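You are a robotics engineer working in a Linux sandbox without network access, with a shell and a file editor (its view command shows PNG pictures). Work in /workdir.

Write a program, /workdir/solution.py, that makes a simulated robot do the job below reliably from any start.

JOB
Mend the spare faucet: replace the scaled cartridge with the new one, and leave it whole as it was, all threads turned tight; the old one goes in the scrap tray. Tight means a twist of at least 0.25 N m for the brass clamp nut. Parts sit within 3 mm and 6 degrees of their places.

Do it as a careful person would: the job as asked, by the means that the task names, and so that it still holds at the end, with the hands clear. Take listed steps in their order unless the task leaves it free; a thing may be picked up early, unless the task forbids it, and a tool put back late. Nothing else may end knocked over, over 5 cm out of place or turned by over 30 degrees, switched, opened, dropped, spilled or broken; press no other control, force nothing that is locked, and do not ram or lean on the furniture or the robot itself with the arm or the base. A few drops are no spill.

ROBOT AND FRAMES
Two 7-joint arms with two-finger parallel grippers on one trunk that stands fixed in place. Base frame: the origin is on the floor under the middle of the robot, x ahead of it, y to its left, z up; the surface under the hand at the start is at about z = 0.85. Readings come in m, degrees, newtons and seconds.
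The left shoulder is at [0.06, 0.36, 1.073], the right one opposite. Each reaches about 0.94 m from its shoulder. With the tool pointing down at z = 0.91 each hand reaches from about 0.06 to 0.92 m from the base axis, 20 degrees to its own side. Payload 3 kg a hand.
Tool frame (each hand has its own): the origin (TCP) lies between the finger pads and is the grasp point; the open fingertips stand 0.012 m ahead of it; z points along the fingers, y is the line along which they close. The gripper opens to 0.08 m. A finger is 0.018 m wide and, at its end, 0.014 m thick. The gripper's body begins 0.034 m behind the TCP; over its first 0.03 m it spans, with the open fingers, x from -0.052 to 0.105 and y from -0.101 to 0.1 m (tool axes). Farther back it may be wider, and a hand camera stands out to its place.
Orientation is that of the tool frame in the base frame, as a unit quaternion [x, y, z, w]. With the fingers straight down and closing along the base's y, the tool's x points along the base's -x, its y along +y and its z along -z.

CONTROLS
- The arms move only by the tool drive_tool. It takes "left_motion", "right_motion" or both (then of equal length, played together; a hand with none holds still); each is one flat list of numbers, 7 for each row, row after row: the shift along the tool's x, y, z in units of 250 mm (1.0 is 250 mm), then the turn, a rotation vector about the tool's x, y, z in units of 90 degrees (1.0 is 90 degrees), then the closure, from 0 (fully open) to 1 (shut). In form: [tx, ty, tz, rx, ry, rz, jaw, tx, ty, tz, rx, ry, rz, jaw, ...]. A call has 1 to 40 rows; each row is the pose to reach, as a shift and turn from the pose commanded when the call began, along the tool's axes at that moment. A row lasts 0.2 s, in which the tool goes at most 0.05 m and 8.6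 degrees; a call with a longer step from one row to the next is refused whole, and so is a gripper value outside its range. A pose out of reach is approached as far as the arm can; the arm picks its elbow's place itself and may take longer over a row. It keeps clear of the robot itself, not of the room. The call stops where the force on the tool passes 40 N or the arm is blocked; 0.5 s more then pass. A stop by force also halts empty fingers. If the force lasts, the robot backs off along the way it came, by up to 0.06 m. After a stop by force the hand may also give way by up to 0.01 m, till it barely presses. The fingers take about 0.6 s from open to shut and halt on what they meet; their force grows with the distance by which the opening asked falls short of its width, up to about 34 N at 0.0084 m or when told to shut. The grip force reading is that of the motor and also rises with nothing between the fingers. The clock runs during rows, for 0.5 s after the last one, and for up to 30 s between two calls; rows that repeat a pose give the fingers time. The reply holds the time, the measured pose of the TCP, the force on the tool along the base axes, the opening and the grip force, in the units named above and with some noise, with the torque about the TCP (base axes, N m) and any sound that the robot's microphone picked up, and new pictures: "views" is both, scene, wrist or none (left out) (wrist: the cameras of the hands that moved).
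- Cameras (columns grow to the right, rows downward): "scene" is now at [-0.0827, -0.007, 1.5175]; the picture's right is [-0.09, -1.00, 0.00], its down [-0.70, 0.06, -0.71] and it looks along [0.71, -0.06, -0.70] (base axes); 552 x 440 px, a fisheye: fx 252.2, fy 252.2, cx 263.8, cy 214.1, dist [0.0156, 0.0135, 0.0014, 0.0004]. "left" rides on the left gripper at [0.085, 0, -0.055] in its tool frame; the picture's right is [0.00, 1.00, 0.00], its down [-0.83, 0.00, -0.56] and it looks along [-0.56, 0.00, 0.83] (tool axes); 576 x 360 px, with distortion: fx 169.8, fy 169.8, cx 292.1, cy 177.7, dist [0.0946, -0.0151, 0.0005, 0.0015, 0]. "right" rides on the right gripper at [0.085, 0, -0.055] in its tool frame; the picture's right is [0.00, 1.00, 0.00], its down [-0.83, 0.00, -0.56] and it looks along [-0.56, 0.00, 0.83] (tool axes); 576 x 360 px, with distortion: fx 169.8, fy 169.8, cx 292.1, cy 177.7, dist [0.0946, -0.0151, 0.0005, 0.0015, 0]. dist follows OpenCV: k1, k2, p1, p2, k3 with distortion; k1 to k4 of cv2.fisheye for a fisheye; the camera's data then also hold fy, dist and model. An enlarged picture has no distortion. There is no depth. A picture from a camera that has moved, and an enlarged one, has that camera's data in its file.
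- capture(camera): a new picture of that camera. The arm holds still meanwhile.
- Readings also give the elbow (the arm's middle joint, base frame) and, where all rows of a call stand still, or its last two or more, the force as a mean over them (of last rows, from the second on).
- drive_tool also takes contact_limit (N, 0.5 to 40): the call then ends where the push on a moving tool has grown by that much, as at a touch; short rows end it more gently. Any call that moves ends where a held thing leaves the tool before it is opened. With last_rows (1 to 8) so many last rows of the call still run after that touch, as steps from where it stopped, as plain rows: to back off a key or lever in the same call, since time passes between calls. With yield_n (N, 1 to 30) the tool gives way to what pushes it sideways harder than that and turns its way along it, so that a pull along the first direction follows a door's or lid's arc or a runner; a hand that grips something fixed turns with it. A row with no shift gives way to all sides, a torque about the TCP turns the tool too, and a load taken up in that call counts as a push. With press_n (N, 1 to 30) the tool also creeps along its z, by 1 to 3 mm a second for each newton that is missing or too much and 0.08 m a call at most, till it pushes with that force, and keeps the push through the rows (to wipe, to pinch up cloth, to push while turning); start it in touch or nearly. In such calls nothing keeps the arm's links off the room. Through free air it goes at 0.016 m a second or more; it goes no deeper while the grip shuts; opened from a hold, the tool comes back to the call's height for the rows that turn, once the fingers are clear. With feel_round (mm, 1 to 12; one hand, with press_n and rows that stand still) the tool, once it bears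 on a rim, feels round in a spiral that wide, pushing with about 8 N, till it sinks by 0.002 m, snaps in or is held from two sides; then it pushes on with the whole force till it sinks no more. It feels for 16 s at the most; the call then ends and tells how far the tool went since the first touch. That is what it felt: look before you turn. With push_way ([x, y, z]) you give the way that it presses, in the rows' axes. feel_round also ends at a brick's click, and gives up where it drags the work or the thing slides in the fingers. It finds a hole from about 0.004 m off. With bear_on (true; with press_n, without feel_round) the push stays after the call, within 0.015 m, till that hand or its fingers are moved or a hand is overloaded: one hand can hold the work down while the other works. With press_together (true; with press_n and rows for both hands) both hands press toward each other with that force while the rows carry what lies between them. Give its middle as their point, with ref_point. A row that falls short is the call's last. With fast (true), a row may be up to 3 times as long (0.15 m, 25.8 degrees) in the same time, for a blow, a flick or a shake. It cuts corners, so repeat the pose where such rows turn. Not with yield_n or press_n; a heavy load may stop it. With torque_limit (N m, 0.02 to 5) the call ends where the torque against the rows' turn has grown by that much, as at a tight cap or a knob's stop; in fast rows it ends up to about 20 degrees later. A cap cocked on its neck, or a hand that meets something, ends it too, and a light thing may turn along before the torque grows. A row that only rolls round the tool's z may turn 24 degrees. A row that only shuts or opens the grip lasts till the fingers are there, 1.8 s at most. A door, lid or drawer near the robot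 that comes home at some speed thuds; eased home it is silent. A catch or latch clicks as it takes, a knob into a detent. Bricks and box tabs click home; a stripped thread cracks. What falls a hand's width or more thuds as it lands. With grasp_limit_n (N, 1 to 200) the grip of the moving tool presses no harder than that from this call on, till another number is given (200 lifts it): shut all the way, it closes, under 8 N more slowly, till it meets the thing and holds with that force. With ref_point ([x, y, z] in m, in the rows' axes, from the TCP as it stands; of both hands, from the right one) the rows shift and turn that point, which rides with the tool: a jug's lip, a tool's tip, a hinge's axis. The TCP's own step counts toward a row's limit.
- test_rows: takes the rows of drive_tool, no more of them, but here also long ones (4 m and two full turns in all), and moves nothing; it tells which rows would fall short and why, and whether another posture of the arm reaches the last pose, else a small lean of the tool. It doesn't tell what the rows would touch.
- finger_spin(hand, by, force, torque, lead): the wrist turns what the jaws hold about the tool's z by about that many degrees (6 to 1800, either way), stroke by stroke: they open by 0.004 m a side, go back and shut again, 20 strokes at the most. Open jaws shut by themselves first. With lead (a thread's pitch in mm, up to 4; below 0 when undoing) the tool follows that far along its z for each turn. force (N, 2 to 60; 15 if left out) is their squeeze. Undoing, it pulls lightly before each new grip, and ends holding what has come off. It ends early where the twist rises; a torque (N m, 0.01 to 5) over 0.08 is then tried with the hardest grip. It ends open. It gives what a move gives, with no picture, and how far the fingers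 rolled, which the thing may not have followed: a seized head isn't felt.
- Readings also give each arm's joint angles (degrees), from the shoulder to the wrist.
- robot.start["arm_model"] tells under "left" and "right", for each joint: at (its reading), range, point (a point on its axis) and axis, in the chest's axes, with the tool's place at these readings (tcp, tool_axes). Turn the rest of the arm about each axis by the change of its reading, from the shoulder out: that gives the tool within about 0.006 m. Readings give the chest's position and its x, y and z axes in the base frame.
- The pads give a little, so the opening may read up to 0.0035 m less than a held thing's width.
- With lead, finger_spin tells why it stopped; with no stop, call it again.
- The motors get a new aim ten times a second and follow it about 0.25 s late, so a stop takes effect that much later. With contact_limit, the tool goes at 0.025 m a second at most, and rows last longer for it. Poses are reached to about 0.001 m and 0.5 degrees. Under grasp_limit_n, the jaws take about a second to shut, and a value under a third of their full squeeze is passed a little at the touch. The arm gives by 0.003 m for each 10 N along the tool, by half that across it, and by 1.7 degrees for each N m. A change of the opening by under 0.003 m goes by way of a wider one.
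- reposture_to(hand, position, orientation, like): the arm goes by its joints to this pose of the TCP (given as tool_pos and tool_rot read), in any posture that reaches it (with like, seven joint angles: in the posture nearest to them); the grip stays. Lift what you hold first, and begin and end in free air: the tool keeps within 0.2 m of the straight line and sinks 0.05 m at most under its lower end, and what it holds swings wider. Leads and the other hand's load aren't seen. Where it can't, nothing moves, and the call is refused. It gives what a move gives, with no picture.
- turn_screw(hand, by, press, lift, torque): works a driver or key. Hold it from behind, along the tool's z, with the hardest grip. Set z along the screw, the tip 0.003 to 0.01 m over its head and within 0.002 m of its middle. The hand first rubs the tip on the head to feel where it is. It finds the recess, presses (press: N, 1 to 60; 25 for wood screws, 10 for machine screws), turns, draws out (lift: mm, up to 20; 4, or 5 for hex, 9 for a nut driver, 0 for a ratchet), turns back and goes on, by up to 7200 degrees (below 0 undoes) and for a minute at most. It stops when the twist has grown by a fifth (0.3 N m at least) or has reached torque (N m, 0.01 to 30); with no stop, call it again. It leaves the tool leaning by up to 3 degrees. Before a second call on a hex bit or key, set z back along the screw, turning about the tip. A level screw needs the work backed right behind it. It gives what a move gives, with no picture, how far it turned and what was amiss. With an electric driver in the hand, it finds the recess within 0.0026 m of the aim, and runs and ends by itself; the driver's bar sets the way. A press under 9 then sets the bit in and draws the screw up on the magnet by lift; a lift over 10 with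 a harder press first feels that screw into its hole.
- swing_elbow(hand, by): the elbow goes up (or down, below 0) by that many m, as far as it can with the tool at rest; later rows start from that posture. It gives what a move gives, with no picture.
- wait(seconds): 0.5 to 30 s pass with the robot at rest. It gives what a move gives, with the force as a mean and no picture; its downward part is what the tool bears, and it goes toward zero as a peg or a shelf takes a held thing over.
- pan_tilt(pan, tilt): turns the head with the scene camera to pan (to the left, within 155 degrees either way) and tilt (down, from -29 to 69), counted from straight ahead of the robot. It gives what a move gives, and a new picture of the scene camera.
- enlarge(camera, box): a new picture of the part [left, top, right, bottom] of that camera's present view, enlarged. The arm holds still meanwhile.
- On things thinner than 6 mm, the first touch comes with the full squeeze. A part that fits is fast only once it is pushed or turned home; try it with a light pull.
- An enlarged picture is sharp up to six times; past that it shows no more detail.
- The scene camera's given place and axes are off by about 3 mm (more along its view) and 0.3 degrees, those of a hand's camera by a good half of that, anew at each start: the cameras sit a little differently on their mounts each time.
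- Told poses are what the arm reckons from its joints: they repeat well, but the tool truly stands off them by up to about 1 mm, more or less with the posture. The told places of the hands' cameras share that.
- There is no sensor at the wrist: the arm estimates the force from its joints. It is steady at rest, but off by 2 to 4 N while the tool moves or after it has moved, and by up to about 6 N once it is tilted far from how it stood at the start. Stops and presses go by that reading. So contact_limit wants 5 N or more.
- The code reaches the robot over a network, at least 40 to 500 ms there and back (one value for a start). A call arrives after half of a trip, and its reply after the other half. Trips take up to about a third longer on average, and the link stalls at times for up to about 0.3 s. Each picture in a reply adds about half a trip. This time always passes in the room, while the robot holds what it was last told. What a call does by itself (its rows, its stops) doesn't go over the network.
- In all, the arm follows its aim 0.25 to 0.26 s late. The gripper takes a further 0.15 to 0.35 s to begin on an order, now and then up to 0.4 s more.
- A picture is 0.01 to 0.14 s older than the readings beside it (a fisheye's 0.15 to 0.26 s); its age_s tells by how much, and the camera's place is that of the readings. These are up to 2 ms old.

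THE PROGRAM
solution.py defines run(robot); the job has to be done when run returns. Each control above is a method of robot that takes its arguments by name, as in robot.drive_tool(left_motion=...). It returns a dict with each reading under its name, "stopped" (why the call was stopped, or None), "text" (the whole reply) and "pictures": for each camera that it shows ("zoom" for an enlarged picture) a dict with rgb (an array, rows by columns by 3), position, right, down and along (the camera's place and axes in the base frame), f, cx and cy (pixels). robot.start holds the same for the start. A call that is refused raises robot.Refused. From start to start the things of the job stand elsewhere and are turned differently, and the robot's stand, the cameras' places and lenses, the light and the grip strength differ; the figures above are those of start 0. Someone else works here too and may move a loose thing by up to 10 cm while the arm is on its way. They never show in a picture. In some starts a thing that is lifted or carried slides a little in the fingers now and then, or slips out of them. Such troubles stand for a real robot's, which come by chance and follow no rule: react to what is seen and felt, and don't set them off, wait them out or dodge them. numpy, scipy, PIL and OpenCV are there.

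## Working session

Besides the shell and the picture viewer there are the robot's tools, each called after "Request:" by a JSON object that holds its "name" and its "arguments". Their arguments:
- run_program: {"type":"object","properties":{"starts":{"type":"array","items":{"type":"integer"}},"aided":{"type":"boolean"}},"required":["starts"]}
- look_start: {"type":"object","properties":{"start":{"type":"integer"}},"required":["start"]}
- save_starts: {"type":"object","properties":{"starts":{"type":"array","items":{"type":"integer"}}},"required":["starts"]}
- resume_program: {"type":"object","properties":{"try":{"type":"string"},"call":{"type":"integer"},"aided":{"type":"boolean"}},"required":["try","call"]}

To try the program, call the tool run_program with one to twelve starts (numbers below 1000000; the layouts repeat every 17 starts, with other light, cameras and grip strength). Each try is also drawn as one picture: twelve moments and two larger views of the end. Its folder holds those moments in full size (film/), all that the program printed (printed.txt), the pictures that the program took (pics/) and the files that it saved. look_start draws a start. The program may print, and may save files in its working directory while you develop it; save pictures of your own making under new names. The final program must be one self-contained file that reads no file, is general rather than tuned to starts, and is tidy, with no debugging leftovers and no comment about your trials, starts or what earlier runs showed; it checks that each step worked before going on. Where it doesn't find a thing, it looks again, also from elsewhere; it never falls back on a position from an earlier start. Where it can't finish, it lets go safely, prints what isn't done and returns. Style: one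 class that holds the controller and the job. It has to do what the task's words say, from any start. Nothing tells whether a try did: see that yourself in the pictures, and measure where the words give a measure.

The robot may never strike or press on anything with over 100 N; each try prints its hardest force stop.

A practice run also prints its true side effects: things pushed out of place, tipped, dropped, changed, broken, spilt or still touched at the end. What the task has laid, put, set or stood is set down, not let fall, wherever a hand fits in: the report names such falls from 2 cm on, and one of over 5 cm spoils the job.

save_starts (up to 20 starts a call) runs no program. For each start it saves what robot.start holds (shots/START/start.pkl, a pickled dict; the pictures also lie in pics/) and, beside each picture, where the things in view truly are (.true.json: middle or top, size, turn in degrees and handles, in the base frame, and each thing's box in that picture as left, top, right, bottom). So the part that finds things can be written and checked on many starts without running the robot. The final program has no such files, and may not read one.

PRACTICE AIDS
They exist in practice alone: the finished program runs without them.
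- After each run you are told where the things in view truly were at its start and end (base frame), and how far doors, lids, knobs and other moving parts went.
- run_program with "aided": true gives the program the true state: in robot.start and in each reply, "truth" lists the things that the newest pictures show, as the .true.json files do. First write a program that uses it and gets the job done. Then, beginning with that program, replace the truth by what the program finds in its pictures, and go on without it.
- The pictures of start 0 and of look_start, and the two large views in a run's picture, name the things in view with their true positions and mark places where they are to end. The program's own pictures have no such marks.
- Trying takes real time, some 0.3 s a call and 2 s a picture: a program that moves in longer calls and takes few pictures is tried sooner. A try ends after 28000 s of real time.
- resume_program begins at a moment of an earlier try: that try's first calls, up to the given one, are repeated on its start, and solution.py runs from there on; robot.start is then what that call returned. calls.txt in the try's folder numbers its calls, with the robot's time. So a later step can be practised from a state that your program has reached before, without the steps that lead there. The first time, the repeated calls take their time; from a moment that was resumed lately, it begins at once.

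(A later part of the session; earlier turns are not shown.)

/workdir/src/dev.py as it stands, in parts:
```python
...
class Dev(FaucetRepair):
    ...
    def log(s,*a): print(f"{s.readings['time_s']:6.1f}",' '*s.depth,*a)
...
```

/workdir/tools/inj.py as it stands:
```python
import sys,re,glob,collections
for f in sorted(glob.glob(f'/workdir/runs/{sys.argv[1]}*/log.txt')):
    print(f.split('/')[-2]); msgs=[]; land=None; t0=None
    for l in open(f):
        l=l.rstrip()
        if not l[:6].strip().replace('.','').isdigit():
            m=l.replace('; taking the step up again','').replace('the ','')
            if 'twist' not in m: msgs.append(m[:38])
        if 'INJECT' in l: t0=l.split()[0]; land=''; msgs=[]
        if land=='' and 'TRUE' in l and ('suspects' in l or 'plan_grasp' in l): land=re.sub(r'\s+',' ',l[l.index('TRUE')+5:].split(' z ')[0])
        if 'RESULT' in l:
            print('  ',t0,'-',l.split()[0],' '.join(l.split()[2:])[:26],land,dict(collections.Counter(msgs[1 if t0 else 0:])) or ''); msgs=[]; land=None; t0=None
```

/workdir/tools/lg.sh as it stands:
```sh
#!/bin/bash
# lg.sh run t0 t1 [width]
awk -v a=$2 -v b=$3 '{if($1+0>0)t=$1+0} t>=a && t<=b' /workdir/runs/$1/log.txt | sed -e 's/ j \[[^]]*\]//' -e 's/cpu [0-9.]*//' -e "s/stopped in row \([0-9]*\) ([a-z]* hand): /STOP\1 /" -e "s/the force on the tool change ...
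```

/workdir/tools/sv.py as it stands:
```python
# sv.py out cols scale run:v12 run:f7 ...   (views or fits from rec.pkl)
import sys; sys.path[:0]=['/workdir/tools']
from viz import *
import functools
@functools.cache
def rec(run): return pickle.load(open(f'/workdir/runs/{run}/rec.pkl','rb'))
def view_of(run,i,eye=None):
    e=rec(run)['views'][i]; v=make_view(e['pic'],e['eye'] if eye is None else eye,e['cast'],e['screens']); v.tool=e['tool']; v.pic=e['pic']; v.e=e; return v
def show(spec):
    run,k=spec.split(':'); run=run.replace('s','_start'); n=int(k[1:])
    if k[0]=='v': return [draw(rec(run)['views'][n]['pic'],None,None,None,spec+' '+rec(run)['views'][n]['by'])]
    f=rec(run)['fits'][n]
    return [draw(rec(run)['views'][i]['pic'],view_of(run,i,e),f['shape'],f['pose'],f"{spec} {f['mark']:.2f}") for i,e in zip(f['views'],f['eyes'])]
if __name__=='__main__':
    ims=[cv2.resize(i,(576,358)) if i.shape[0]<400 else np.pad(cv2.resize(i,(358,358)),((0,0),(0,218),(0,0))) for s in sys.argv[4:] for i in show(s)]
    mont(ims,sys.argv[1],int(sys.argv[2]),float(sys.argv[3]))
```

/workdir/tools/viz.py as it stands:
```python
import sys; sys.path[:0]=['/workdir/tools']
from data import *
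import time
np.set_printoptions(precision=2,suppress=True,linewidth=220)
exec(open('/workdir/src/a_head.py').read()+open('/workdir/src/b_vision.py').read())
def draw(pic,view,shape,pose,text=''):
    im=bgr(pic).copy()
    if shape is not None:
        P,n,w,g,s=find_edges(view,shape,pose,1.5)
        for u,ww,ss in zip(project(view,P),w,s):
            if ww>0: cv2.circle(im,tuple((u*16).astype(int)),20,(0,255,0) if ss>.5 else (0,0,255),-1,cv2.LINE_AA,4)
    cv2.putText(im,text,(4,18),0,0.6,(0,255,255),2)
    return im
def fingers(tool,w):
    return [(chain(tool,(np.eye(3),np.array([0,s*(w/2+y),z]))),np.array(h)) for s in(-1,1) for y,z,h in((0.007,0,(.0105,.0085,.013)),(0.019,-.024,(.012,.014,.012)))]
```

```bash
cd /workdir; grep -B3 "slipped" runs/018_start4/log.txt | grep -v "drive l 1 " | cut -c1-200 | grep -B3 -A1 "left the tool" | tail -32; grep -A8 "lever slipped" runs/018_start4/log.txt | tail -9 | cut -c1-200;  tools/lg.sh 018_start10 985 1006 250
```

```text
--
 778.5   < pick clamp nut left  cpu 1.1   TRUE [544. -22. 894.] tilt 0 yaw -58.0 z [0.879, 0.909]
 778.5   > insert clamp nut
 781.2    . 396 drive l 4  [553.1  -9.2 937.1] y-93.6 t2.5 F [3.1, -0.5, -0.5] Tz 0.17 w 0.0 23.8 j [47, 20, -11, 114, 5, 44, -60] stopped in row 4 (left hand): the held thing left the tool; the comma
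the clamp nut slipped out of the fingers; taking the step up again
--
 826.1   < pick clamp nut left  cpu 2.2   TRUE [579. -18. 895.] tilt 0 yaw -42.0 z [0.88, 0.909]
 826.1   > insert clamp nut
 829.2    . 418 drive l 11  [ 649.2  114.2 1032.8] y-92.1 t0.5 F [0.4, 1.3, 0.1] Tz 0.27 w 0.0 21.5 j [28, 17, -6, 101, 2, 61, -71] stopped in row 10 (left hand): the held thing left the tool; the com
the clamp nut slipped out of the fingers; taking the step up again
--
--
1231.9   < pick lever left  cpu 0.8   TRUE [483. 125. 896.] tilt 0 yaw 159.0 z [0.88, 0.913]
1231.9   > insert lever
1235.0    . 631 drive l 10  [ 563.5  124.8 1008.2] y-165.0 t15.9 F [0.2, -0.2, -1.3] Tz 0.31 w 0.0 24.1 j [30, 9, -9, 116, 18, 63, -154] stopped in row 9 (left hand): the held thing left the tool; the
the lever slipped out of the fingers; taking the step up again
the lever slipped out of the fingers; taking the step up again
1235.0  > free_hands
1237.0   . 632 drive l 6  [ 576.2  138.5 1075.5] y-165.1 t15.9 F [2.1, 1.3, -1.4] Tz 0.17 w 0.0 24.2 j [28, 6, -10, 109, 16, 72, -153] 
1237.0  < free_hands   cpu 0.0 
1237.0  > put_on lever
1237.0   > inspect lever
1241.0    . 633 drive l 13  [ 667.   149.5 1088. ] y-92.4 t0.3 F [-1.1, -1.9, -3.9] Tz 0.37 w 0.0796 0.0 j [32, 16, -15, 95, 4, 69, -76] 
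1243.1    . 635 drive l 5  [ 666.7  149.  1088.2] y8.0 t0.2 F [0.7, -0.4, -0.4] Tz 0.06 w 0.0796 0.1 j [42, 18, -27, 95, 8, 70, 22] 
1245.2    . 637 drive l 5  [ 666.8  150.1 1087.9] y-92.8 t0.2 F [0.8, -2.6, -0.6] Tz 0.05 w 0.0796 0.1 j [34, 16, -17, 95, 5, 69, -77] 
 985.3 . 523 drive l 1 [602. -81.5 866.6] y-114.1 t49.9 F [1.4, -1.3, -0.7] Tz 0.01 w 0.0403 36.0 
 986.7 . 524 drive l 4 [602.4 -81.6 897.1] y-114.1 t49.9 F [0.8, -1.7, -3.2] Tz -0.08 w 0.0403 35.7 
 986.7 fit#201 v[183] 0.98 [601.7 -82.4 908.7] lean 179.7@79 x@-173.9
 986.7 < in_hand True [ 8.5 -0.1 -8.3] lean 130.6@-0 x@-69.4 
 986.7 < pick clamp nut left TRUE [602. -82. 895.] tilt 180 yaw -13.0 z [0.88, 0.909]
 986.7 > set_down left
 986.7 < plan_set_down ([512. -92. 850.], -100, 100) 
 986.7 > lower left [512. -92. 850.] -100 100
 990.3 . 526 drive l 14 [513.4 -85.4 937.8] y-100.1 t30.5 F [3.4, -2.4, -1.0] Tz -0.35 w 0.0403 35.7 
 990.3 fit#202 v[184] 0.98 [515.5 -74.3 940. ] lean 97.4@-100 x@174.0
 990.3 < in_hand True [ 8.3 -0.1 -8.1] lean 127.9@-0 x@-70.5 
 993.3 . 528 drive l 11 {cl: 10} [513.6 -84.9 886.1] y-100.3 t27.8 F [2.7, -2.5, 0.1] Tz -0.29 w 0.0403 35.8 
 995.8 . 529 drive l 17 {cl: 5} [514. -84.8 873.2] y-100.3 t27.9 F [3.5, -2.1, 0.4] Tz -0.14 w 0.0403 36.1 STOP10 touch
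 996.8 . 530 drive l 1 [513. -84.8 873. ] y-100.3 t27.9 F [3.3, -2.7, 1.0] Tz -0.19 w 0.0583 0.2 
 998.1 . 531 drive l 4 [519.1 -52.6 934. ] y-100.3 t27.9 F [3.1, -2.2, 0.3] Tz -0.29 w 0.0583 0.0 
 998.1 fit#203 v[185] 0.54 [520.9 -62.1 876.5] lean 100.5@-101 x@175.5
 998.1 < confirm clamp nut True TRUE [517. -81. 871.] tilt 90 yaw -11.0 z [0.845, 0.897]
 998.1 < lower 
 998.1 < set_down 
 998.1 > pick clamp nut (left, right)
 998.1 < plan_grasp clamp nut cost=48.19 hand=left tool=[517.7 -79.5 873.2] lean 130.0@79 x@79.9 opening=0.061 width=0.041 TRUE [517. -81. 871.] tilt 90 yaw -11.0 z [0.845, 0.897]
1001.5 . 533 drive l 12 [ 506.9 -132.7 918.5] y-100.3 t50.0 F [1.1, -1.2, 0.0] Tz 0.12 w 0.0612 0.1 
1001.5 fit#204 v[186] 0.42 [524.5 -64.3 876.5] lean 100.8@-97 x@179.5
1001.5 < confirm clamp nut False TRUE [517. -81. 871.] tilt 90 yaw -11.0 z [0.845, 0.897]
the clamp nut is no longer where it was; taking the step up again
1001.5 > free_hands
1003.1 . 535 drive l 6 [ 500.1 -159.2 940.9] y-100.5 t49.9 F [1.5, -0.5, 0.1] Tz -0.09 w 0.0612 0.0 left hand out of reach, approached as far as the arm can: row 4 (row 4: the arm is stretched; short by 0.011 m and 0.0 degrees)
the left hand fell short of its aim
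1003.1 > free_hands
1003.9 . 536 drive l 6 [ 500.2 -158.5 941.6] y-100.5 t50.1 F [0.6, -1.9, 0.6] Tz -0.17 w 0.0612 0.0 left hand out of reach, approached as far as the arm can: row 1 (row 1: the arm is stretched; short by 0.011 m and 0.0 degrees)
the left hand fell short of its aim
1003.9 > free_hands
1004.9 . 537 drive l 6 [ 499.3 -159.6 942.2] y-100.6 t50.0 F [0.3, -1.5, 0.2] Tz -0.19 w 0.0612 0.0 left hand out of reach, approached as far as the arm can: row 1 (row 1: the arm is stretched; short by 0.011 m and 0.0 degrees)
the left hand fell short of its aim
1004.9 TB 
1004.9 TB Traceback (most recent call last):
1004.9 TB File "solution.py", line 1378, in persist
1004.9 TB try: return super().persist(*a)
1004.9 TB ~~~~~~~~~~~~~~~^^^^
1004.9 TB File "solution.py", line 1305, in persist
1004.9 TB self.recover()
1004.9 TB ~~~~~~~~~~~~^^
1004.9 TB File "solution.py", line 1314, in recover
1004.9 TB raise RuntimeError("the hands cannot be freed")
1004.9 TB RuntimeError: the hands cannot be freed
1004.9 TB 
1004.9 RESULT FAIL clamp nut the hands cannot be freed
1004.9 > free_hands
1005.7 . 538 drive l 6 [ 498.8 -160.3 943.9] y-100.6 t50.0 F [0.3, -1.3, -0.4] Tz -0.23 w 0.0612 0.1 left hand out of reach, approached as far as the arm can: row 1 (row 1: the arm is stretched; short by 0.011 m and 0.0 degrees)
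the left hand fell short of its aim
1005.7 > free_hands
```

```bash
cd /workdir; cat > tools/hl.sh <<'E'
#!/bin/bash
# high-level log: hl.sh run t0 t1 [width]
awk -v a=$2 -v b=$3 '{ if ($1+0>0) t=$1; if (t>=a && t<=b) print }' runs/$1/log.txt | grep -v "^ *[0-9.]* *\. \|TB\|free_hands\|> find\|< find\|> pick\|> set_down\|< set_down\|< lower" | sed -E 's/ +/ /g; s/ cpu [0-9.]+//; s/ z \[[0-9., ]*\]//; s/(chrome|clamp|scaled|cartridge) //g' | cut -c1-${4:-170}
E
chmod +x tools/hl.sh; tools/hl.sh 018_start10 280 378 110 | grep -v "< examine"; echo; tools/hl.sh 018_start11 1395 1503 110 | grep -v "< examine"| head -20;  echo; tools/hl.sh 018_start14 335 457 110 | grep -v "< examine" | head -20
```

```text
 281.9 fit#50 v[52] 0.39 [639.3 106.4 883.9] lean 171.9@35 x@179.7
 285.1 fit#51 v[52, 53] 0.32 [633.3 106.1 883.5] lean 171.9@4 x@179.6
 285.1 fit#52 v[53] 0.41 [620.5 112.5 876.8] lean 94.1@-50 x@129.2
 285.1 fit#53 v[52, 53] 0.33 [619.1 113.9 878.7] lean 94.9@-48 x@129.4
 285.1 > examine cover [608. 72. 850.]
 287.5 fit#54 v[54] 0.39 [661.6 61.6 875.6] lean 91.9@-158 x@21.9
 291.1 fit#55 v[54, 55] 0.26 [665.8 58.7 875. ] lean 93.4@-156 x@22.4
 291.1 fit#56 v[55] 0.39 [614.5 104.6 877.1] lean 89.7@-11 x@-12.3
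 291.1 fit#57 v[54, 55] 0.32 [614.7 108.6 872.8] lean 87.9@-12 x@-11.5
 291.1 > examine cover [784. 696. 850.]
 297.9 fit#58 v[56] 0.23 [775.9 694.2 878.8] lean 88.0@91 x@90.4
 301.1 fit#59 v[56, 57] 0.16 [771.7 695.8 874. ] lean 85.6@93 x@91.0
 301.1 fit#60 v[57] 0.48 [779.2 657. 876.6] lean 93.9@173 x@-8.7
 301.1 fit#61 v[56, 57] 0.32 [775.3 660.2 875.5] lean 92.5@173 x@-9.8
 301.1 > examine cover [836. 696. 850.]
 303.8 fit#62 v[58] 0.15 [814.4 733.3 887.2] lean 179.1@-153 x@-180.0
 307.5 fit#63 v[58, 59] 0.11 [810.7 729. 890.9] lean 179.3@87 x@-180.0
 307.5 fit#64 v[59] 0.44 [838.1 669.2 876.5] lean 93.6@96 x@-82.5
 307.5 fit#65 v[58, 59] 0.24 [840.8 669.3 874.4] lean 94.5@96 x@-82.7
 307.5 > examine cover [ 726.5 53.2 1096.1]
 313.9 fit#66 v[60] 0.57 [707.5 29.3 875.7] lean 6.1@127 x@0.1
 317.5 fit#67 v[60, 61] 0.34 [710.3 28.7 869.9] lean 5.4@146 x@0.1
 317.5 fit#68 v[61] 0.70 [734.7 20. 876.7] lean 90.1@-166 x@16.7
 317.5 fit#69 v[60, 61] 0.51 [735. 19.5 881.8] lean 90.0@-167 x@170.4
 317.5 < plan_grasp cover TRUE [631. 100. 878.] tilt 141 yaw -88.0
no hand can get at the cover; taking the step up again
 321.2 > take_off cover
 321.2 > inspect cover
 326.1 fit#70 v[62, 63] 0.73 [721.9 27.7 850. ] lean 0.0@0 x@-62.9
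 326.1 fit#71 v[62, 63] 0.38 [722.1 27.9 850. ] lean 0.0@0 x@-63.0
 326.1 fit#72 v[62, 63] 0.27 [725.8 29.3 956.9] lean 1.3@-135 x@-62.9
 326.1 fit#73 v[62, 63] 0.25 [735.6 36.2 977.5] lean 54.2@168 x@170.0
 326.1 < inspect cover TRUE [631. 100. 878.] tilt 141 yaw -88.0
 339.3 < suspects cover ([628. 116. 850.], [604. 72. 850.], [764. 696. 850.], [996. -20. 850.]) TRUE [631. 100
 339.3 > examine cover [628. 116. 850.]
 342.5 fit#74 v[66] 0.38 [634.2 108.2 887.4] lean 175.7@-98 x@180.0
 345.8 fit#75 v[66, 67] 0.38 [627. 108.7 889. ] lean 176.0@-127 x@179.9
 345.8 fit#76 v[67] 0.52 [627.8 106.6 853.9] lean 4.9@118 x@0.0
 345.8 fit#77 v[66, 67] 0.40 [627.8 103.9 852. ] lean 6.9@100 x@-0.1
 349.4 fit#78 v[67, 68] 0.37 [624.8 106.8 855.8] lean 5.5@87 x@-0.2
 349.4 fit#79 v[68] 0.41 [629.6 82.7 876.7] lean 92.7@91 x@-88.9
 349.4 fit#80 v[67, 68] 0.36 [628.5 80.8 873.7] lean 93.4@89 x@-89.4
 349.4 > examine cover [604. 72. 850.]
 351.6 fit#81 v[69] 0.36 [621.5 87.2 876.8] lean 91.2@60 x@-119.9
 355.2 fit#82 v[69, 70] 0.24 [621.5 85.9 871.9] lean 90.1@60 x@-119.5
 355.2 fit#83 v[70] 0.43 [618.8 109.8 908.5] lean 178.5@-71 x@-180.0
 355.2 fit#84 v[69, 70] 0.31 [622.6 112.3 903.9] lean 174.7@-123 x@179.8
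 355.2 > examine cover [764. 696. 850.]
 361.9 fit#85 v[71] 0.45 [742.2 686.1 876.5] lean 93.0@170 x@-9.9
 365.2 fit#86 v[71, 72] 0.37 [737.8 680.9 873.4] lean 95.4@168 x@-10.4
 365.2 fit#87 v[72] 0.39 [733.9 668.9 876.6] lean 90.3@-2 x@177.8
 365.2 fit#88 v[71, 72] 0.30 [730.6 668.1 879.9] lean 88.5@-5 x@-3.7
 365.2 > examine cover [996. -20. 850.]
 371.4 < suspects cover () TRUE [631. 100. 878.] tilt 141 yaw -88.0
 377.8 < suspects cover () TRUE [631. 100. 878.] tilt 141 yaw -88.0
 377.8 RESULT FAIL cover the cover is nowhere to be seen
 377.8 > take_off nut
 377.8 > inspect nut

1398.5 < suspects new ([680. 328. 850.], [828. 84. 850.], [924. 184. 850.], [744. 224. 850.]) TRUE [678. 323. 
1398.5 > examine new [680. 328. 850.]
1404.2 fit#220 v[203] 0.41 [648.4 329. 862.7] lean 89.7@-9 x@-10.2
1408.5 fit#221 v[203, 204] 0.27 [649.7 329.1 860.1] lean 88.8@-10 x@-9.3
1408.5 fit#222 v[204] 0.38 [651.7 324.4 863.3] lean 89.2@13 x@12.4
1408.5 fit#223 v[203, 204] 0.27 [653. 321.6 868.4] lean 88.6@13 x@13.0
1408.5 > examine new [828. 84. 850.]
1413.2 fit#224 v[205] 0.09 [835.5 127.5 862.3] lean 88.1@-85 x@-86.6
1417.2 fit#225 v[205, 206] 0.05 [829.5 126.3 869.6] lean 87.5@-84 x@-86.3
1417.2 fit#226 v[206] 0.04 [821.9 123.7 864.1] lean 90.9@-79 x@101.1
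1417.2 fit#227 v[205, 206] 0.03 [822.4 123. 862.7] lean 90.3@-79 x@101.1
1417.2 > examine new [924. 184. 850.]
1421.3 fit#228 v[207] 0.01 [940.5 214.4 864. ] lean 89.9@-100 x@-100.2
1426.0 fit#229 v[207, 208] 0.02 [935.8 212.3 860.7] lean 90.1@-94 x@108.0
1426.0 fit#230 v[208] 0.05 [926.6 212.6 865. ] lean 91.4@-89 x@90.4
1426.0 fit#231 v[207, 208] 0.03 [932.2 212. 860.5] lean 89.0@-90 x@-89.9
1426.0 > examine new [744. 224. 850.]
1430.0 fit#232 v[209] 0.00 [782.9 227.4 887.2] lean 85.2@131 x@130.9
1434.1 fit#233 v[209, 210] 0.00 [783.4 227.7 887.2] lean 82.6@130 x@130.9
1434.1 fit#234 v[210] 0.00 [760.1 208.5 863.6] lean 91.0@180 x@0.2

 336.4 fit#65 v[66] 0.35 [601.2 92.5 886. ] lean 176.5@134 x@-179.9
 339.9 fit#66 v[66, 67] 0.28 [599. 92.6 886.4] lean 176.2@46 x@179.9
 339.9 fit#67 v[67] 0.59 [635.1 81.2 900.3] lean 90.0@73 x@35.1
 339.9 fit#68 v[66, 67] 0.35 [631. 82.5 904.9] lean 90.1@73 x@-90.1
 339.9 > examine cover [496. 392. 850.]
 344.4 fit#69 v[68] 0.47 [487.7 399.2 880.2] lean 178.6@180 x@-180.0
 347.7 fit#70 v[68, 69] 0.38 [489.8 401.3 879.7] lean 177.3@107 x@180.0
 347.7 fit#71 v[69] 0.46 [466.9 425.2 876.3] lean 89.3@-20 x@-20.5
 347.7 fit#72 v[68, 69] 0.37 [464.3 422.9 881.8] lean 87.7@-19 x@-19.7
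 347.7 > examine cover [608. 28. 850.]
 352.2 fit#73 v[70] 0.29 [580.9 24.6 899.5] lean 91.5@7 x@-171.1
 355.7 fit#74 v[70, 71] 0.24 [578.3 29.7 901. ] lean 88.3@7 x@4.4
 355.7 fit#75 v[71] 0.58 [612.5 29.1 877.2] lean 94.7@-171 x@9.7
 355.7 fit#76 v[70, 71] 0.45 [614.6 20.9 871.2] lean 96.5@-171 x@9.3
 360.9 fit#77 v[71, 72] 0.47 [612.7 25.9 873.4] lean 94.2@-172 x@9.8
 360.9 fit#78 v[72] 0.43 [569.5 58.9 875.5] lean 88.1@1 x@0.3
 360.9 fit#79 v[71, 72] 0.44 [575.4 61.1 863.7] lean 85.7@1 x@0.6
 360.9 > examine cover [848. 696. 850.]
 367.6 fit#80 v[73] 0.58 [878.2 702.9 876.8] lean 89.7@152 x@149.6
 371.2 fit#81 v[73, 74] 0.31 [878.1 702.7 882.3] lean 89.4@152 x@150.7
```

```bash
cd /workdir; tools/hl.sh 018_start3 612 732 110 | grep -v "< examine" | head -22; echo; tools/hl.sh 018_start3 1095 1211 110 | grep -v "< examine"| head -12;  echo; tools/hl.sh 018_start3 1398 1565 110 | grep -v "< examine" | head -22; echo;  tools/hl.sh 018_start3 1605 1760 150 | head -24
```

```text
 623.0 < suspects nut ([756. 144. 850.], [824. 644. 850.], [776. 628. 850.], [912. 680. 850.]) TRUE [738. 141.
 623.0 > examine nut [756. 144. 850.]
 627.6 fit#86 v[90] 0.54 [741.6 150. 870.6] lean 88.9@-99 x@-99.3
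 631.4 fit#87 v[90, 91] 0.37 [748.6 148.5 861.5] lean 89.2@-98 x@-100.0
 631.4 fit#88 v[91] 0.39 [723.9 145.4 870.6] lean 91.7@-20 x@160.1
 631.4 fit#89 v[90, 91] 0.33 [724.7 144.3 868.6] lean 90.0@-20 x@161.4
 637.2 fit#90 v[91, 92] 0.35 [723.9 143.6 866.8] lean 88.2@-19 x@-18.4
 637.2 fit#91 v[92] 0.46 [750.2 140.9 874.4] lean 94.4@-180 x@-0.3
 637.2 fit#92 v[91, 92] 0.35 [751.6 144.4 870.8] lean 93.1@-179 x@-0.5
 637.2 > examine nut [824. 644. 850.]
 644.1 fit#93 v[93] 0.00 [796.9 647.1 874.9] lean 91.8@-171 x@9.6
 647.8 fit#94 v[93, 94] 0.00 [794.5 644.9 872. ] lean 92.0@-172 x@9.3
 647.8 fit#95 v[94] 0.00 [839.3 618.6 871.9] lean 87.9@21 x@21.2
 647.8 fit#96 v[93, 94] 0.00 [844.6 618.4 866.1] lean 88.5@21 x@21.4
 647.8 > examine nut [776. 628. 850.]
 650.9 fit#97 v[95] 0.00 [743.6 646.6 871.7] lean 89.0@9 x@9.1
 654.6 fit#98 v[95, 96] 0.00 [745.1 648.5 868.9] lean 88.0@8 x@8.7
 654.6 fit#99 v[96] 0.00 [758.2 617.3 873.2] lean 92.1@-177 x@1.8
 654.6 fit#100 v[95, 96] 0.00 [758.6 616.5 866. ] lean 92.5@-176 x@2.1
 654.6 > examine nut [912. 680. 850.]
 658.0 fit#101 v[97] 0.00 [896.6 663.4 873.2] lean 90.1@99 x@-75.5
 662.1 fit#102 v[97, 98] 0.00 [898.7 667.9 869.1] lean 91.5@100 x@-79.8

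1096.4 < suspects new ([736. 100. 850.], [760. 144. 850.], [592. 60. 850.], [520. 140. 850.]) TRUE [731. 106. 
1096.4 > examine new [736. 100. 850.]
1101.0 fit#214 v[181] 0.34 [730.4 118. 863.5] lean 91.8@-61 x@119.6
1104.9 fit#215 v[181, 182] 0.29 [729.8 118.6 865.9] lean 90.6@-63 x@121.2
1104.9 fit#216 v[182] 0.43 [746.9 86.1 865.4] lean 86.6@120 x@119.2
1104.9 fit#217 v[181, 182] 0.42 [746.2 81.4 869.4] lean 83.4@120 x@119.4
1104.9 > examine new [760. 144. 850.]
1109.0 fit#218 v[183] 0.22 [730.8 86.7 869.1] lean 91.6@81 x@-99.5
1112.7 fit#219 v[183, 184] 0.22 [727.5 87.8 873.1] lean 92.3@79 x@-99.9
1112.7 fit#220 v[184] 0.24 [729.8 84.5 862.2] lean 88.6@79 x@80.0
1112.7 fit#221 v[183, 184] 0.21 [729.2 87.4 866.1] lean 87.6@79 x@79.6
1112.7 > examine new [592. 60. 850.]

1398.3 MOVED cover [0.561, 0.456, 0.861] 90 -> [0.581, 0.441, 0.861] 90
1399.8 MOVED cover [0.581, 0.441, 0.861] 90 -> [0.588, 0.435, 0.862] 92
1399.8 < suspects cover ([764. 132. 850.], [824. 640. 850.], [592. 60. 850.], [524. 140. 850.]) TRUE [588. 435
1399.8 > examine cover [764. 132. 850.]
1404.2 fit#323 v[248] 0.47 [794.1 178. 876.1] lean 90.2@-87 x@98.6
1408.0 fit#324 v[248, 249] 0.29 [791.4 177.8 881.2] lean 90.2@-87 x@98.4
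1408.0 fit#325 v[249] 0.26 [764.8 98.2 877.8] lean 89.0@-11 x@-10.2
1408.0 fit#326 v[248, 249] 0.22 [764.9 98.5 876.1] lean 86.4@-12 x@-11.1
1408.0 > examine cover [824. 640. 850.]
1413.8 fit#327 v[250] 0.29 [819.6 626.8 878.8] lean 92.2@29 x@-150.9
1418.1 fit#328 v[250, 251] 0.18 [821.7 626.6 875.1] lean 91.6@29 x@-150.9
1418.1 fit#329 v[251] 0.23 [810.4 645.8 874.3] lean 87.5@-0 x@-0.7
1418.1 fit#330 v[250, 251] 0.20 [814. 650.3 870.1] lean 85.2@-0 x@-0.6
1418.1 > examine cover [592. 60. 850.]
1425.2 fit#331 v[252] 0.56 [620.3 44.3 900.7] lean 97.8@85 x@-97.2
1429.4 fit#332 v[252, 253] 0.37 [621.3 44. 899.3] lean 97.8@85 x@-97.2
1429.4 fit#333 v[253] 0.26 [595.5 108.2 875.8] lean 94.1@-92 x@88.2
1429.4 fit#334 v[252, 253] 0.24 [597.1 112.6 872.1] lean 93.2@-93 x@88.4
1436.7 fit#335 v[253, 254] 0.23 [595.1 107.6 877.3] lean 93.8@-93 x@88.2
1436.7 fit#336 v[254] 0.32 [587.6 40.8 874.2] lean 91.6@81 x@-100.7
1436.7 fit#337 v[253, 254] 0.28 [582. 39.5 869.8] lean 93.0@81 x@-100.1
1436.7 > examine cover [524. 140. 850.]

1609.9 < suspects lever ([764. 132. 850.], [588. 60. 850.], [620. 144. 850.], [572. 412. 850.]) TRUE [584. 142. 887.] tilt 89 yaw 176.0
1609.9 > examine lever [764. 132. 850.]
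1614.4 fit#399 v[290] 0.48 [829.7 122.6 867.8] lean 90.7@94 x@-176.0
1619.4 fit#400 v[290, 291] 0.30 [837.3 123. 868.1] lean 90.7@94 x@-175.7
1619.4 fit#401 v[291] 0.47 [792.2 171.6 873.6] lean 95.7@-153 x@-62.2
1619.4 fit#402 v[290, 291] 0.29 [794.7 168.1 867.2] lean 95.7@-153 x@-62.3
1619.4 < examine lever False TRUE [584. 142. 887.] tilt 89 yaw 176.0
1619.4 > examine lever [588. 60. 850.]
1624.9 fit#403 v[292] 0.37 [600.6 51.3 872.1] lean 95.2@85 x@-4.9
1631.8 fit#404 v[292, 293] 0.29 [596.3 52.2 865.8] lean 90.0@86 x@-4.4
1631.8 fit#405 v[293] 0.34 [598.8 52. 847.6] lean 7.2@104 x@-1.9
1631.8 fit#406 v[292, 293] 0.29 [601. 52.1 842.7] lean 13.1@101 x@-3.1
1631.8 < examine lever False TRUE [584. 142. 887.] tilt 89 yaw 176.0
1631.8 > examine lever [620. 144. 850.]
1638.3 fit#407 v[294] 0.42 [615. 156.3 894.3] lean 88.9@-94 x@176.4
1644.8 fit#408 v[294, 295] 0.51 [615.4 156.2 893.4] lean 87.6@-94 x@176.2
1644.8 < examine lever True TRUE [584. 142. 887.] tilt 89 yaw 176.0
1644.8 < plan_grasp lever cost=165.6 hand=left tool=[552.2 135. 887.6] lean 149.7@-3 x@-173.1 opening=0.0288 width=0.0088 TRUE [584. 142. 887.] tilt 8
1648.5 fit#409 v[296] 0.46 [613.4 156.8 893.4] lean 87.9@-94 x@176.7
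1648.5 < confirm lever False TRUE [584. 142. 887.] tilt 89 yaw 176.0
the lever is no longer where it was; taking the step up again
1656.1 > put_on lever
1656.1 > inspect lever
1665.1 fit#410 v[297, 298] 0.73 [657.2 212.8 850. ] lean 0.0@0 x@-95.1
```

```bash
cd /workdir; python3 tools/sv.py v/a.png 3 0.8 018s10:v66 018s10:v67 018s10:f68 018s11:v203 018s14:f69 018s14:v69 018s14:f75 018s3:v90 018s3:v91 018s3:v182 018s3:f408 018s9:v44 018s9:v45 018s14:v40
```

```text
(no output)
```

View /workdir/v/a.png

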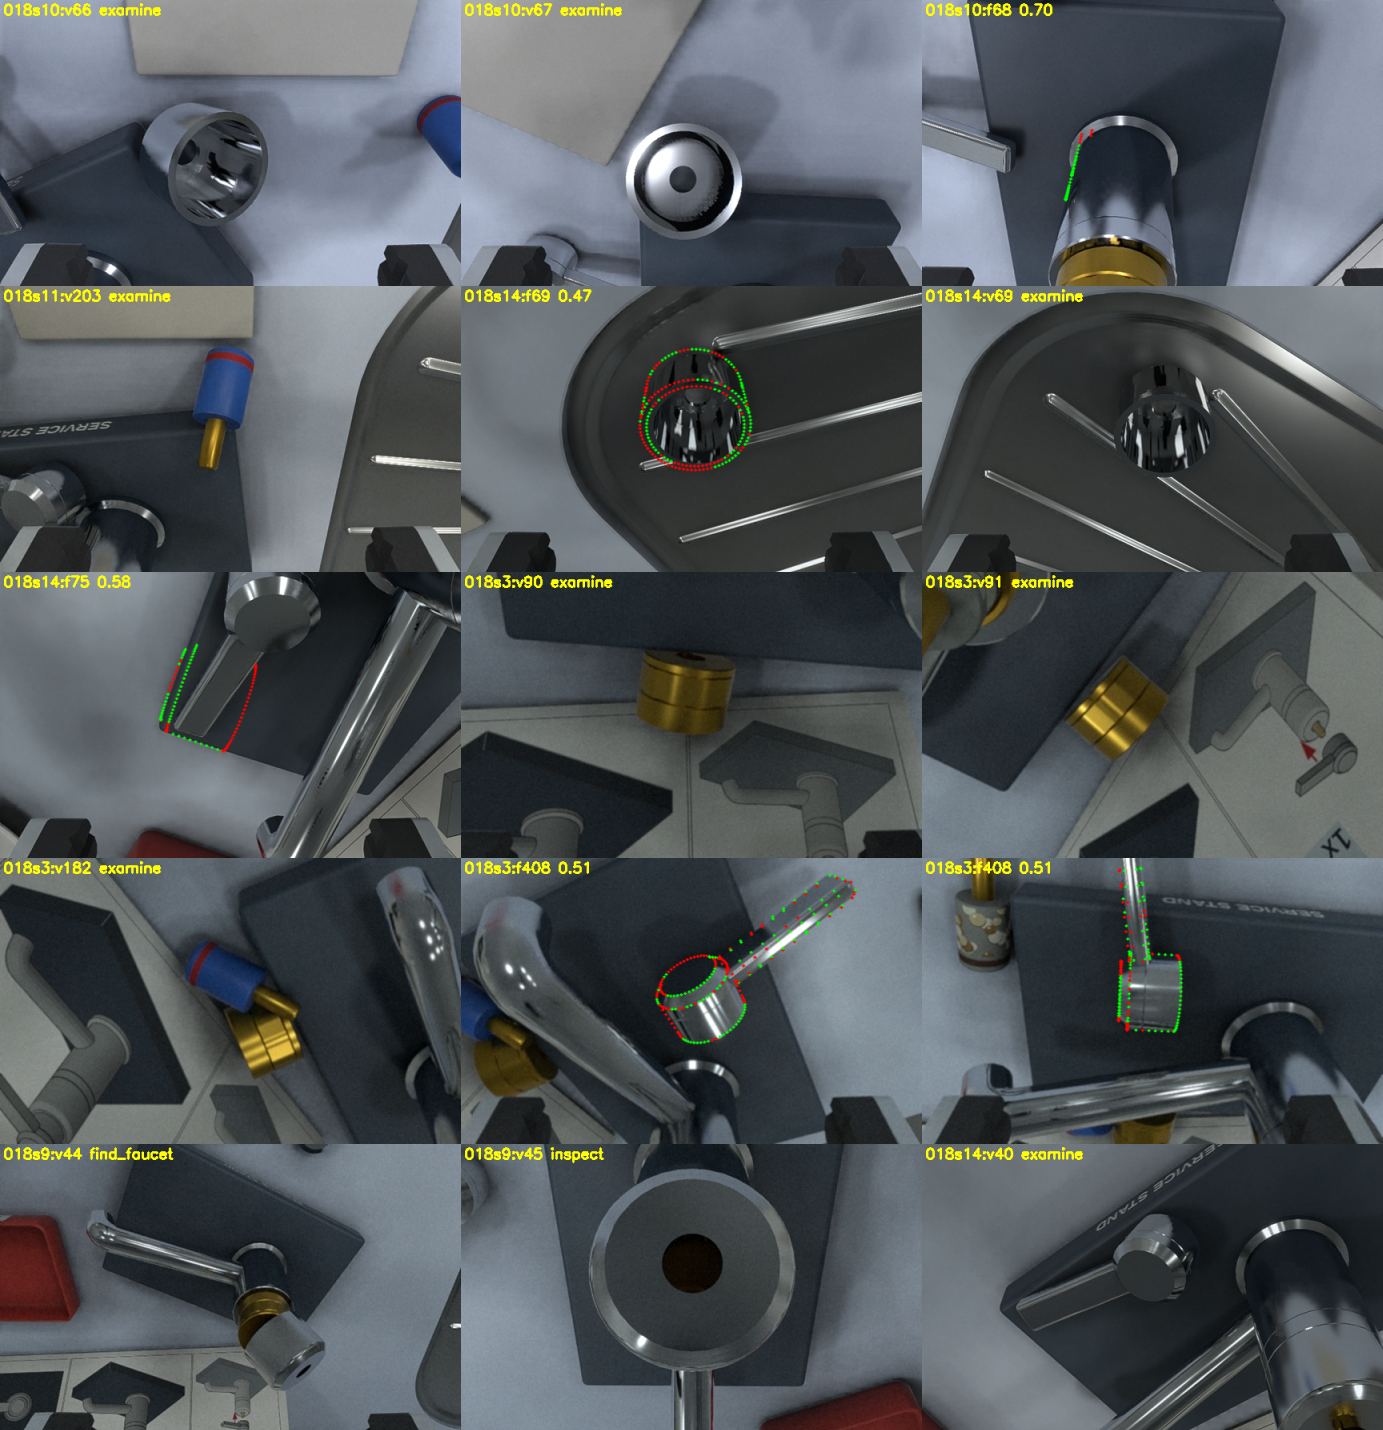

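```bash
cd /workdir
tools/lg.sh 018_start14 650 670 200; echo; tools/lg.sh 018_start10 100 115 200; echo; tools/hl.sh 018_start10 690 790 170 | grep -v inspect | head -24
```

```text
 652.6 . 333 drive r 23 [567.1 92.8 935.4] y143.9 t0.1 F [-0.2, -1.0, 0.1] Tz -0.02 w 0.0351 0.2 
 652.6 fit#143 v[120] 0.59 [542.6 112.6 860.9] lean 91.2@-37 x@141.4
 652.6 < confirm scaled cartridge True TRUE [565. 93. 863.] tilt 90 yaw -127.0 z [0.846, 0.88]
 654.1 . 335 drive r 3 [568.4 94.2 905.7] y142.9 t0.2 F [-0.2, -0.7, 0.2] Tz 0.06 w 0.0351 0.1 
 654.9 . 336 drive r 1 [568.4 94.2 906. ] y142.9 t0.2 F [-0.2, -0.2, -0.2] Tz 0.04 w 0.0351 0.0 
 655.7 . 337 drive r 1 [568.4 93.1 903.6] y142.4 t0.4 F [-0.1, 0.8, -1.0] Tz 0.07 w 0.0351 0.0 
 657.5 . 338 drive r 10 {cl: 8} [568. 94.1 887. ] y142.6 t0.5 F [-1.6, 0.7, -0.2] Tz 0.19 w 0.0351 0.1 STOP6 touch
the fingers met something on their way in; taking the step up again
 657.5 > free_hands
 659.3 . 339 drive r 6 [568.2 92. 957.1] y142.4 t0.4 F [-0.6, -0.3, -1.1] Tz -0.03 w 0.0351 0.0 
 659.3 < free_hands 
 659.3 > scrap scaled cartridge
 659.3 > inspect scaled cartridge
 664.3 . 340 drive r 22 [ 472.4 -430.7 1221.4] y45.0 t0.3 F [-0.6, -0.2, 0.6] Tz 0.02 w 0.0351 0.0 
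 668.3 . 341 drive l 16 [ 662.8 143. 1059.1] y-55.3 t0.3 F [1.5, 0.7, 0.4] Tz 0.18 w 0.08 0.1 

 101.0 . 60 drive l 10 [612.5 0.6 980.1] y59.9 t0.1 F [0.2, -2.8, -0.1] Tz -0.16 w 0.0796 0.0 
 101.0 fit#20 v[21, 22] 0.65 [626.3 23.4 856.3] lean 23.0@-132 x@-111.6
 101.0 < examine lever True TRUE [650. 6. 876.] tilt 22 yaw -23.0 z [0.847, 0.905]
 101.0 < find lever TRUE [650. 6. 876.] tilt 22 yaw -23.0 z [0.847, 0.905]
 101.0 < plan_grasp lever cost=26.49 hand=left tool=[622.2 19. 870.5] lean 159.5@49 x@35.7 opening=0.0557 width=0.0357 TRUE [650. 6. 876.] tilt 22 yaw -23.0 z [0.847, 0.905]
 108.7 . 62 drive l 29 [606.1 1. 935.8] y-143.5 t20.4 F [0.7, -1.7, 0.5] Tz 0.02 w 0.0557 0.0 
 108.7 fit#21 v[23] 0.64 [625.4 23.1 856.3] lean 22.5@-131 x@-109.7
 108.7 < confirm lever True TRUE [650. 6. 876.] tilt 22 yaw -23.0 z [0.847, 0.905]
 109.9 . 64 drive l 2 [612.5 8.1 908.1] y-141.9 t20.6 F [-0.6, -2.0, -0.7] Tz -0.05 w 0.0557 0.1 
 111.9 . 65 drive l 10 {cl: 8} [616.2 12.6 890.6] y-141.5 t20.6 F [0.3, -2.2, 1.4] Tz 0.03 w 0.0557 0.1 STOP7 touch
the fingers met something on their way in; taking the step up again
 111.9 > free_hands
 113.7 . 66 drive l 6 [600.6 -5.8 956.1] y-141.5 t20.5 F [1.7, -1.0, -0.4] Tz 0.04 w 0.0557 0.0 

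 691.7 < suspects new ([652. 356. 850.], [620. 124. 850.], [620. 220. 850.], [604. 340. 850.]) TRUE [674. 369. 849.] tilt 90 yaw 109.0
 691.7 > examine new [652. 356. 850.]
 695.8 fit#146 v[128] 0.57 [635.7 359.3 862.8] lean 93.7@18 x@-161.1
 698.9 fit#147 v[128, 129] 0.63 [645.6 360.6 853.7] lean 95.3@18 x@-161.2
 698.9 < examine new True TRUE [674. 369. 849.] tilt 90 yaw 109.0
 698.9 < plan_grasp new cost=65.38 hand=left tool=[676.4 370.6 854.1] lean 165.0@-162 x@18.0 opening=0.0448 width=0.0248 TRUE [674. 369. 849.] tilt 90 yaw 109.0
 706.5 fit#148 v[130] 0.45 [648.1 361.6 853.7] lean 95.4@18 x@-161.4
 706.5 < confirm new False TRUE [674. 369. 849.] tilt 90 yaw 109.0
the new is no longer where it was; taking the step up again
 708.5 > put_on new cartridge
 716.0 fit#149 v[131, 132] 0.87 [721.7 28.3 850. ] lean 0.0@0 x@-62.8
 716.0 fit#150 v[131, 132] 0.65 [721.7 28.3 850. ] lean 0.0@0 x@-62.8
 716.0 fit#151 v[131, 132] 0.00 [723.7 25.3 954.8] lean 1.4@101 x@-62.8
 716.0 fit#152 v[131, 132] 0.01 [712.8 30. 951.9] lean 28.4@2 x@0.0
 726.9 < suspects new ([652. 356. 850.], [620. 124. 850.], [620. 220. 850.], [604. 340. 850.]) TRUE [674. 369. 849.] tilt 90 yaw 109.0
 726.9 > examine new [652. 356. 850.]
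 731.0 fit#153 v[135] 0.59 [635.5 359.3 863.1] lean 93.8@18 x@-161.0
 734.1 fit#154 v[135, 136] 0.64 [645.7 360.6 853.6] lean 95.1@18 x@-161.2
 734.1 < examine new True TRUE [674. 369. 849.] tilt 90 yaw 109.0
 734.1 < plan_grasp new cost=65.28 hand=left tool=[676.5 370.6 854.1] lean 165.0@-162 x@18.1 opening=0.0448 width=0.0248 TRUE [674. 369. 849.] tilt 90 yaw 109.0
 741.7 fit#155 v[137] 0.44 [647.7 361.4 853.6] lean 95.4@17 x@-162.3
 741.7 < confirm new False TRUE [674. 369. 849.] tilt 90 yaw 109.0
the new is no longer where it was; taking the step up again
 743.7 > put_on new cartridge
```

```bash
cd /workdir; grep "MOVED faucet body" runs/018_start14/log.txt | cut -c1-150; grep "MOVED" runs/018_*/log.txt | grep -v "lever\|cover\|nut\|cartridge" | cut -c1-150 | head; tools/lg.sh 018_start14 505 545 190 | grep -v "fit#"
```

```text
 538.4     MOVED faucet body [0.638, 0.103, 0.907] 0 -> [0.683, 0.112, 0.907] 0
runs/018_start14/log.txt: 538.4     MOVED faucet body [0.638, 0.103, 0.907] 0 -> [0.683, 0.112, 0.907] 0
runs/018_start14/log.txt: 538.4     MOVED faucet leaflet [0.854, -0.083, 0.983] 0 -> [0.886, -0.086, 0.983] 0
 507.6 . 250 drive l 14 [633. 139.7 981.7] y75.8 t0.1 F [0.1, 1.0, 1.1] Tz 0.15 w 0.0407 34.8 
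 509.6 . 251 drive l 7 {cl: 8} [632.9 139.9 993.8] y75.7 t0.1 F [1.2, 0.3, 0.7] Tz 0.11 w 0.0407 35.0 
 509.6 < unscrew 
 511.2 . 252 drive l 5 [ 632.8 140.1 1049.6] y75.7 t0.1 F [2.3, -0.7, -0.4] Tz 0.13 w 0.0407 35.4 
 511.2 < in_hand True [ 0.1 0.1 17.6] lean 1.2@178 x@125.3 
 511.2 < pull_off clamp nut TRUE [ 633. 140. 1046.] tilt 0 yaw -21.0 z [1.031, 1.06]
 511.2 > set_down left
 511.2 < plan_set_down ([524. 4. 850.], 0, 0) 
 511.2 > lower left [524. 4. 850.] 0 0
 512.6 . 254 drive l 3 [ 633. 139.9 1050.3] y75.6 t3.1 F [2.2, 0.9, -0.9] Tz 0.18 w 0.0407 34.7 
 512.6 INJECT clamp nut
 514.2 . 255 drive l 3 [ 632. 127.7 1059.7] y75.6 t3.1 F [1.7, -0.3, -0.5] Tz 0.13 w 0.0527 0.1 
 515.2 . 256 drive l 2 [ 631.8 128. 1099.9] y75.6 t3.1 F [0.0, -0.8, 1.3] Tz 0.14 w 0.0527 0.1 
 516.8 . 257 drive l 1 [ 631.7 127.8 1099.8] y75.6 t3.2 F [0.0, -0.5, 1.7] Tz 0.09 w 0.0 27.5 
the clamp nut slipped out of the fingers; taking the step up again
 516.8 > free_hands
 516.8 < free_hands 
 516.8 > take_off clamp nut
 516.8 > inspect clamp nut
 522.6 . 258 drive l 22 [ 632.9 140.2 1055.6] y-82.9 t0.3 F [0.7, 0.7, 1.5] Tz -0.02 w 0.0798 0.1 
 524.4 . 260 drive l 5 [ 632.6 140.6 1055.7] y17.6 t0.2 F [1.6, -0.2, 1.0] Tz 0.1 w 0.0798 0.1 
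 526.1 . 262 drive l 5 [ 633.2 140. 1055.6] y-83.4 t0.1 F [0.8, -0.4, 1.4] Tz 0.09 w 0.0798 0.1 
 526.1 < inspect clamp nut [632.6 139.6 962.3] lean 0.3@-3 x@-82.8 TRUE [633. 140. 977.] tilt 0 yaw -21.0 z [0.962, 0.991]
 526.1 > pull_off clamp nut [632.6 139.6 962.3] lean 0.3@-3 x@-82.8
 527.9 . 263 drive l 3 [ 633.1 140.1 1020. ] y-82.8 t0.2 F [1.5, 0.0, 2.9] Tz 0.25 w 0.0607 0.0 
 530.6 . 264 drive l 11 {cl: 8} [633.4 139.8 980.1] y-82.8 t0.2 F [1.3, 0.7, 2.2] Tz 0.16 w 0.0607 0.0 
 530.6 > unscrew [632.6 139.6 962.3] lean 0.3@-3 x@-82.8
 532.5 . 265 drive l 6 [632.9 139.6 979.9] y148.6 t0.2 F [1.1, 0.0, 0.7] Tz 0.07 w 0.0607 0.1 
 533.3 . 266 drive l 1 [633.1 139.7 979.9] y148.9 t0.1 F [2.1, -0.3, 0.8] Tz 0.15 w 0.0607 0.0 
 535.2 . 267 drive l 1 [632.9 139.3 979.9] y148.9 t0.1 F [2.2, -2.9, 0.7] Tz 0.19 w 0.0403 34.9 
 538.4 MOVED faucet body [0.638, 0.103, 0.907] 0 -> [0.683, 0.112, 0.907] 0
 538.4 MOVED faucet lever [0.594, 0.056, 0.887] 21 -> [0.658, 0.047, 0.887] 22
 538.4 MOVED scaled cartridge [0.633, 0.14, 0.977] 0 -> [0.663, 0.142, 0.977] 0
 538.4 MOVED faucet leaflet [0.854, -0.083, 0.983] 0 -> [0.886, -0.086, 0.983] 0
 538.4 . 268 drive l 14 [631.6 138.8 981.1] y21.8 t0.2 F [-2.8, -0.2, 0.2] Tz 0.07 w 0.0 26.8 STOP13 the held thing left the tool; the commanded pose is now the measured one
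the clamp nut slipped out of the fingers; taking the step up again
 538.4 > free_hands
 540.2 . 269 drive l 6 [ 632.7 138.9 1050.9] y21.8 t0.2 F [0.6, 0.9, 1.0] Tz 0.07 w 0.0 27.2 
 540.2 < free_hands 
 540.2 > take_off clamp nut
 540.2 > inspect clamp nut
 544.4 . 270 drive l 15 [ 633.3 138.9 1056.6] y-82.8 t0.4 F [1.7, 1.4, 2.0] Tz 0.0 w 0.0798 0.0 
```

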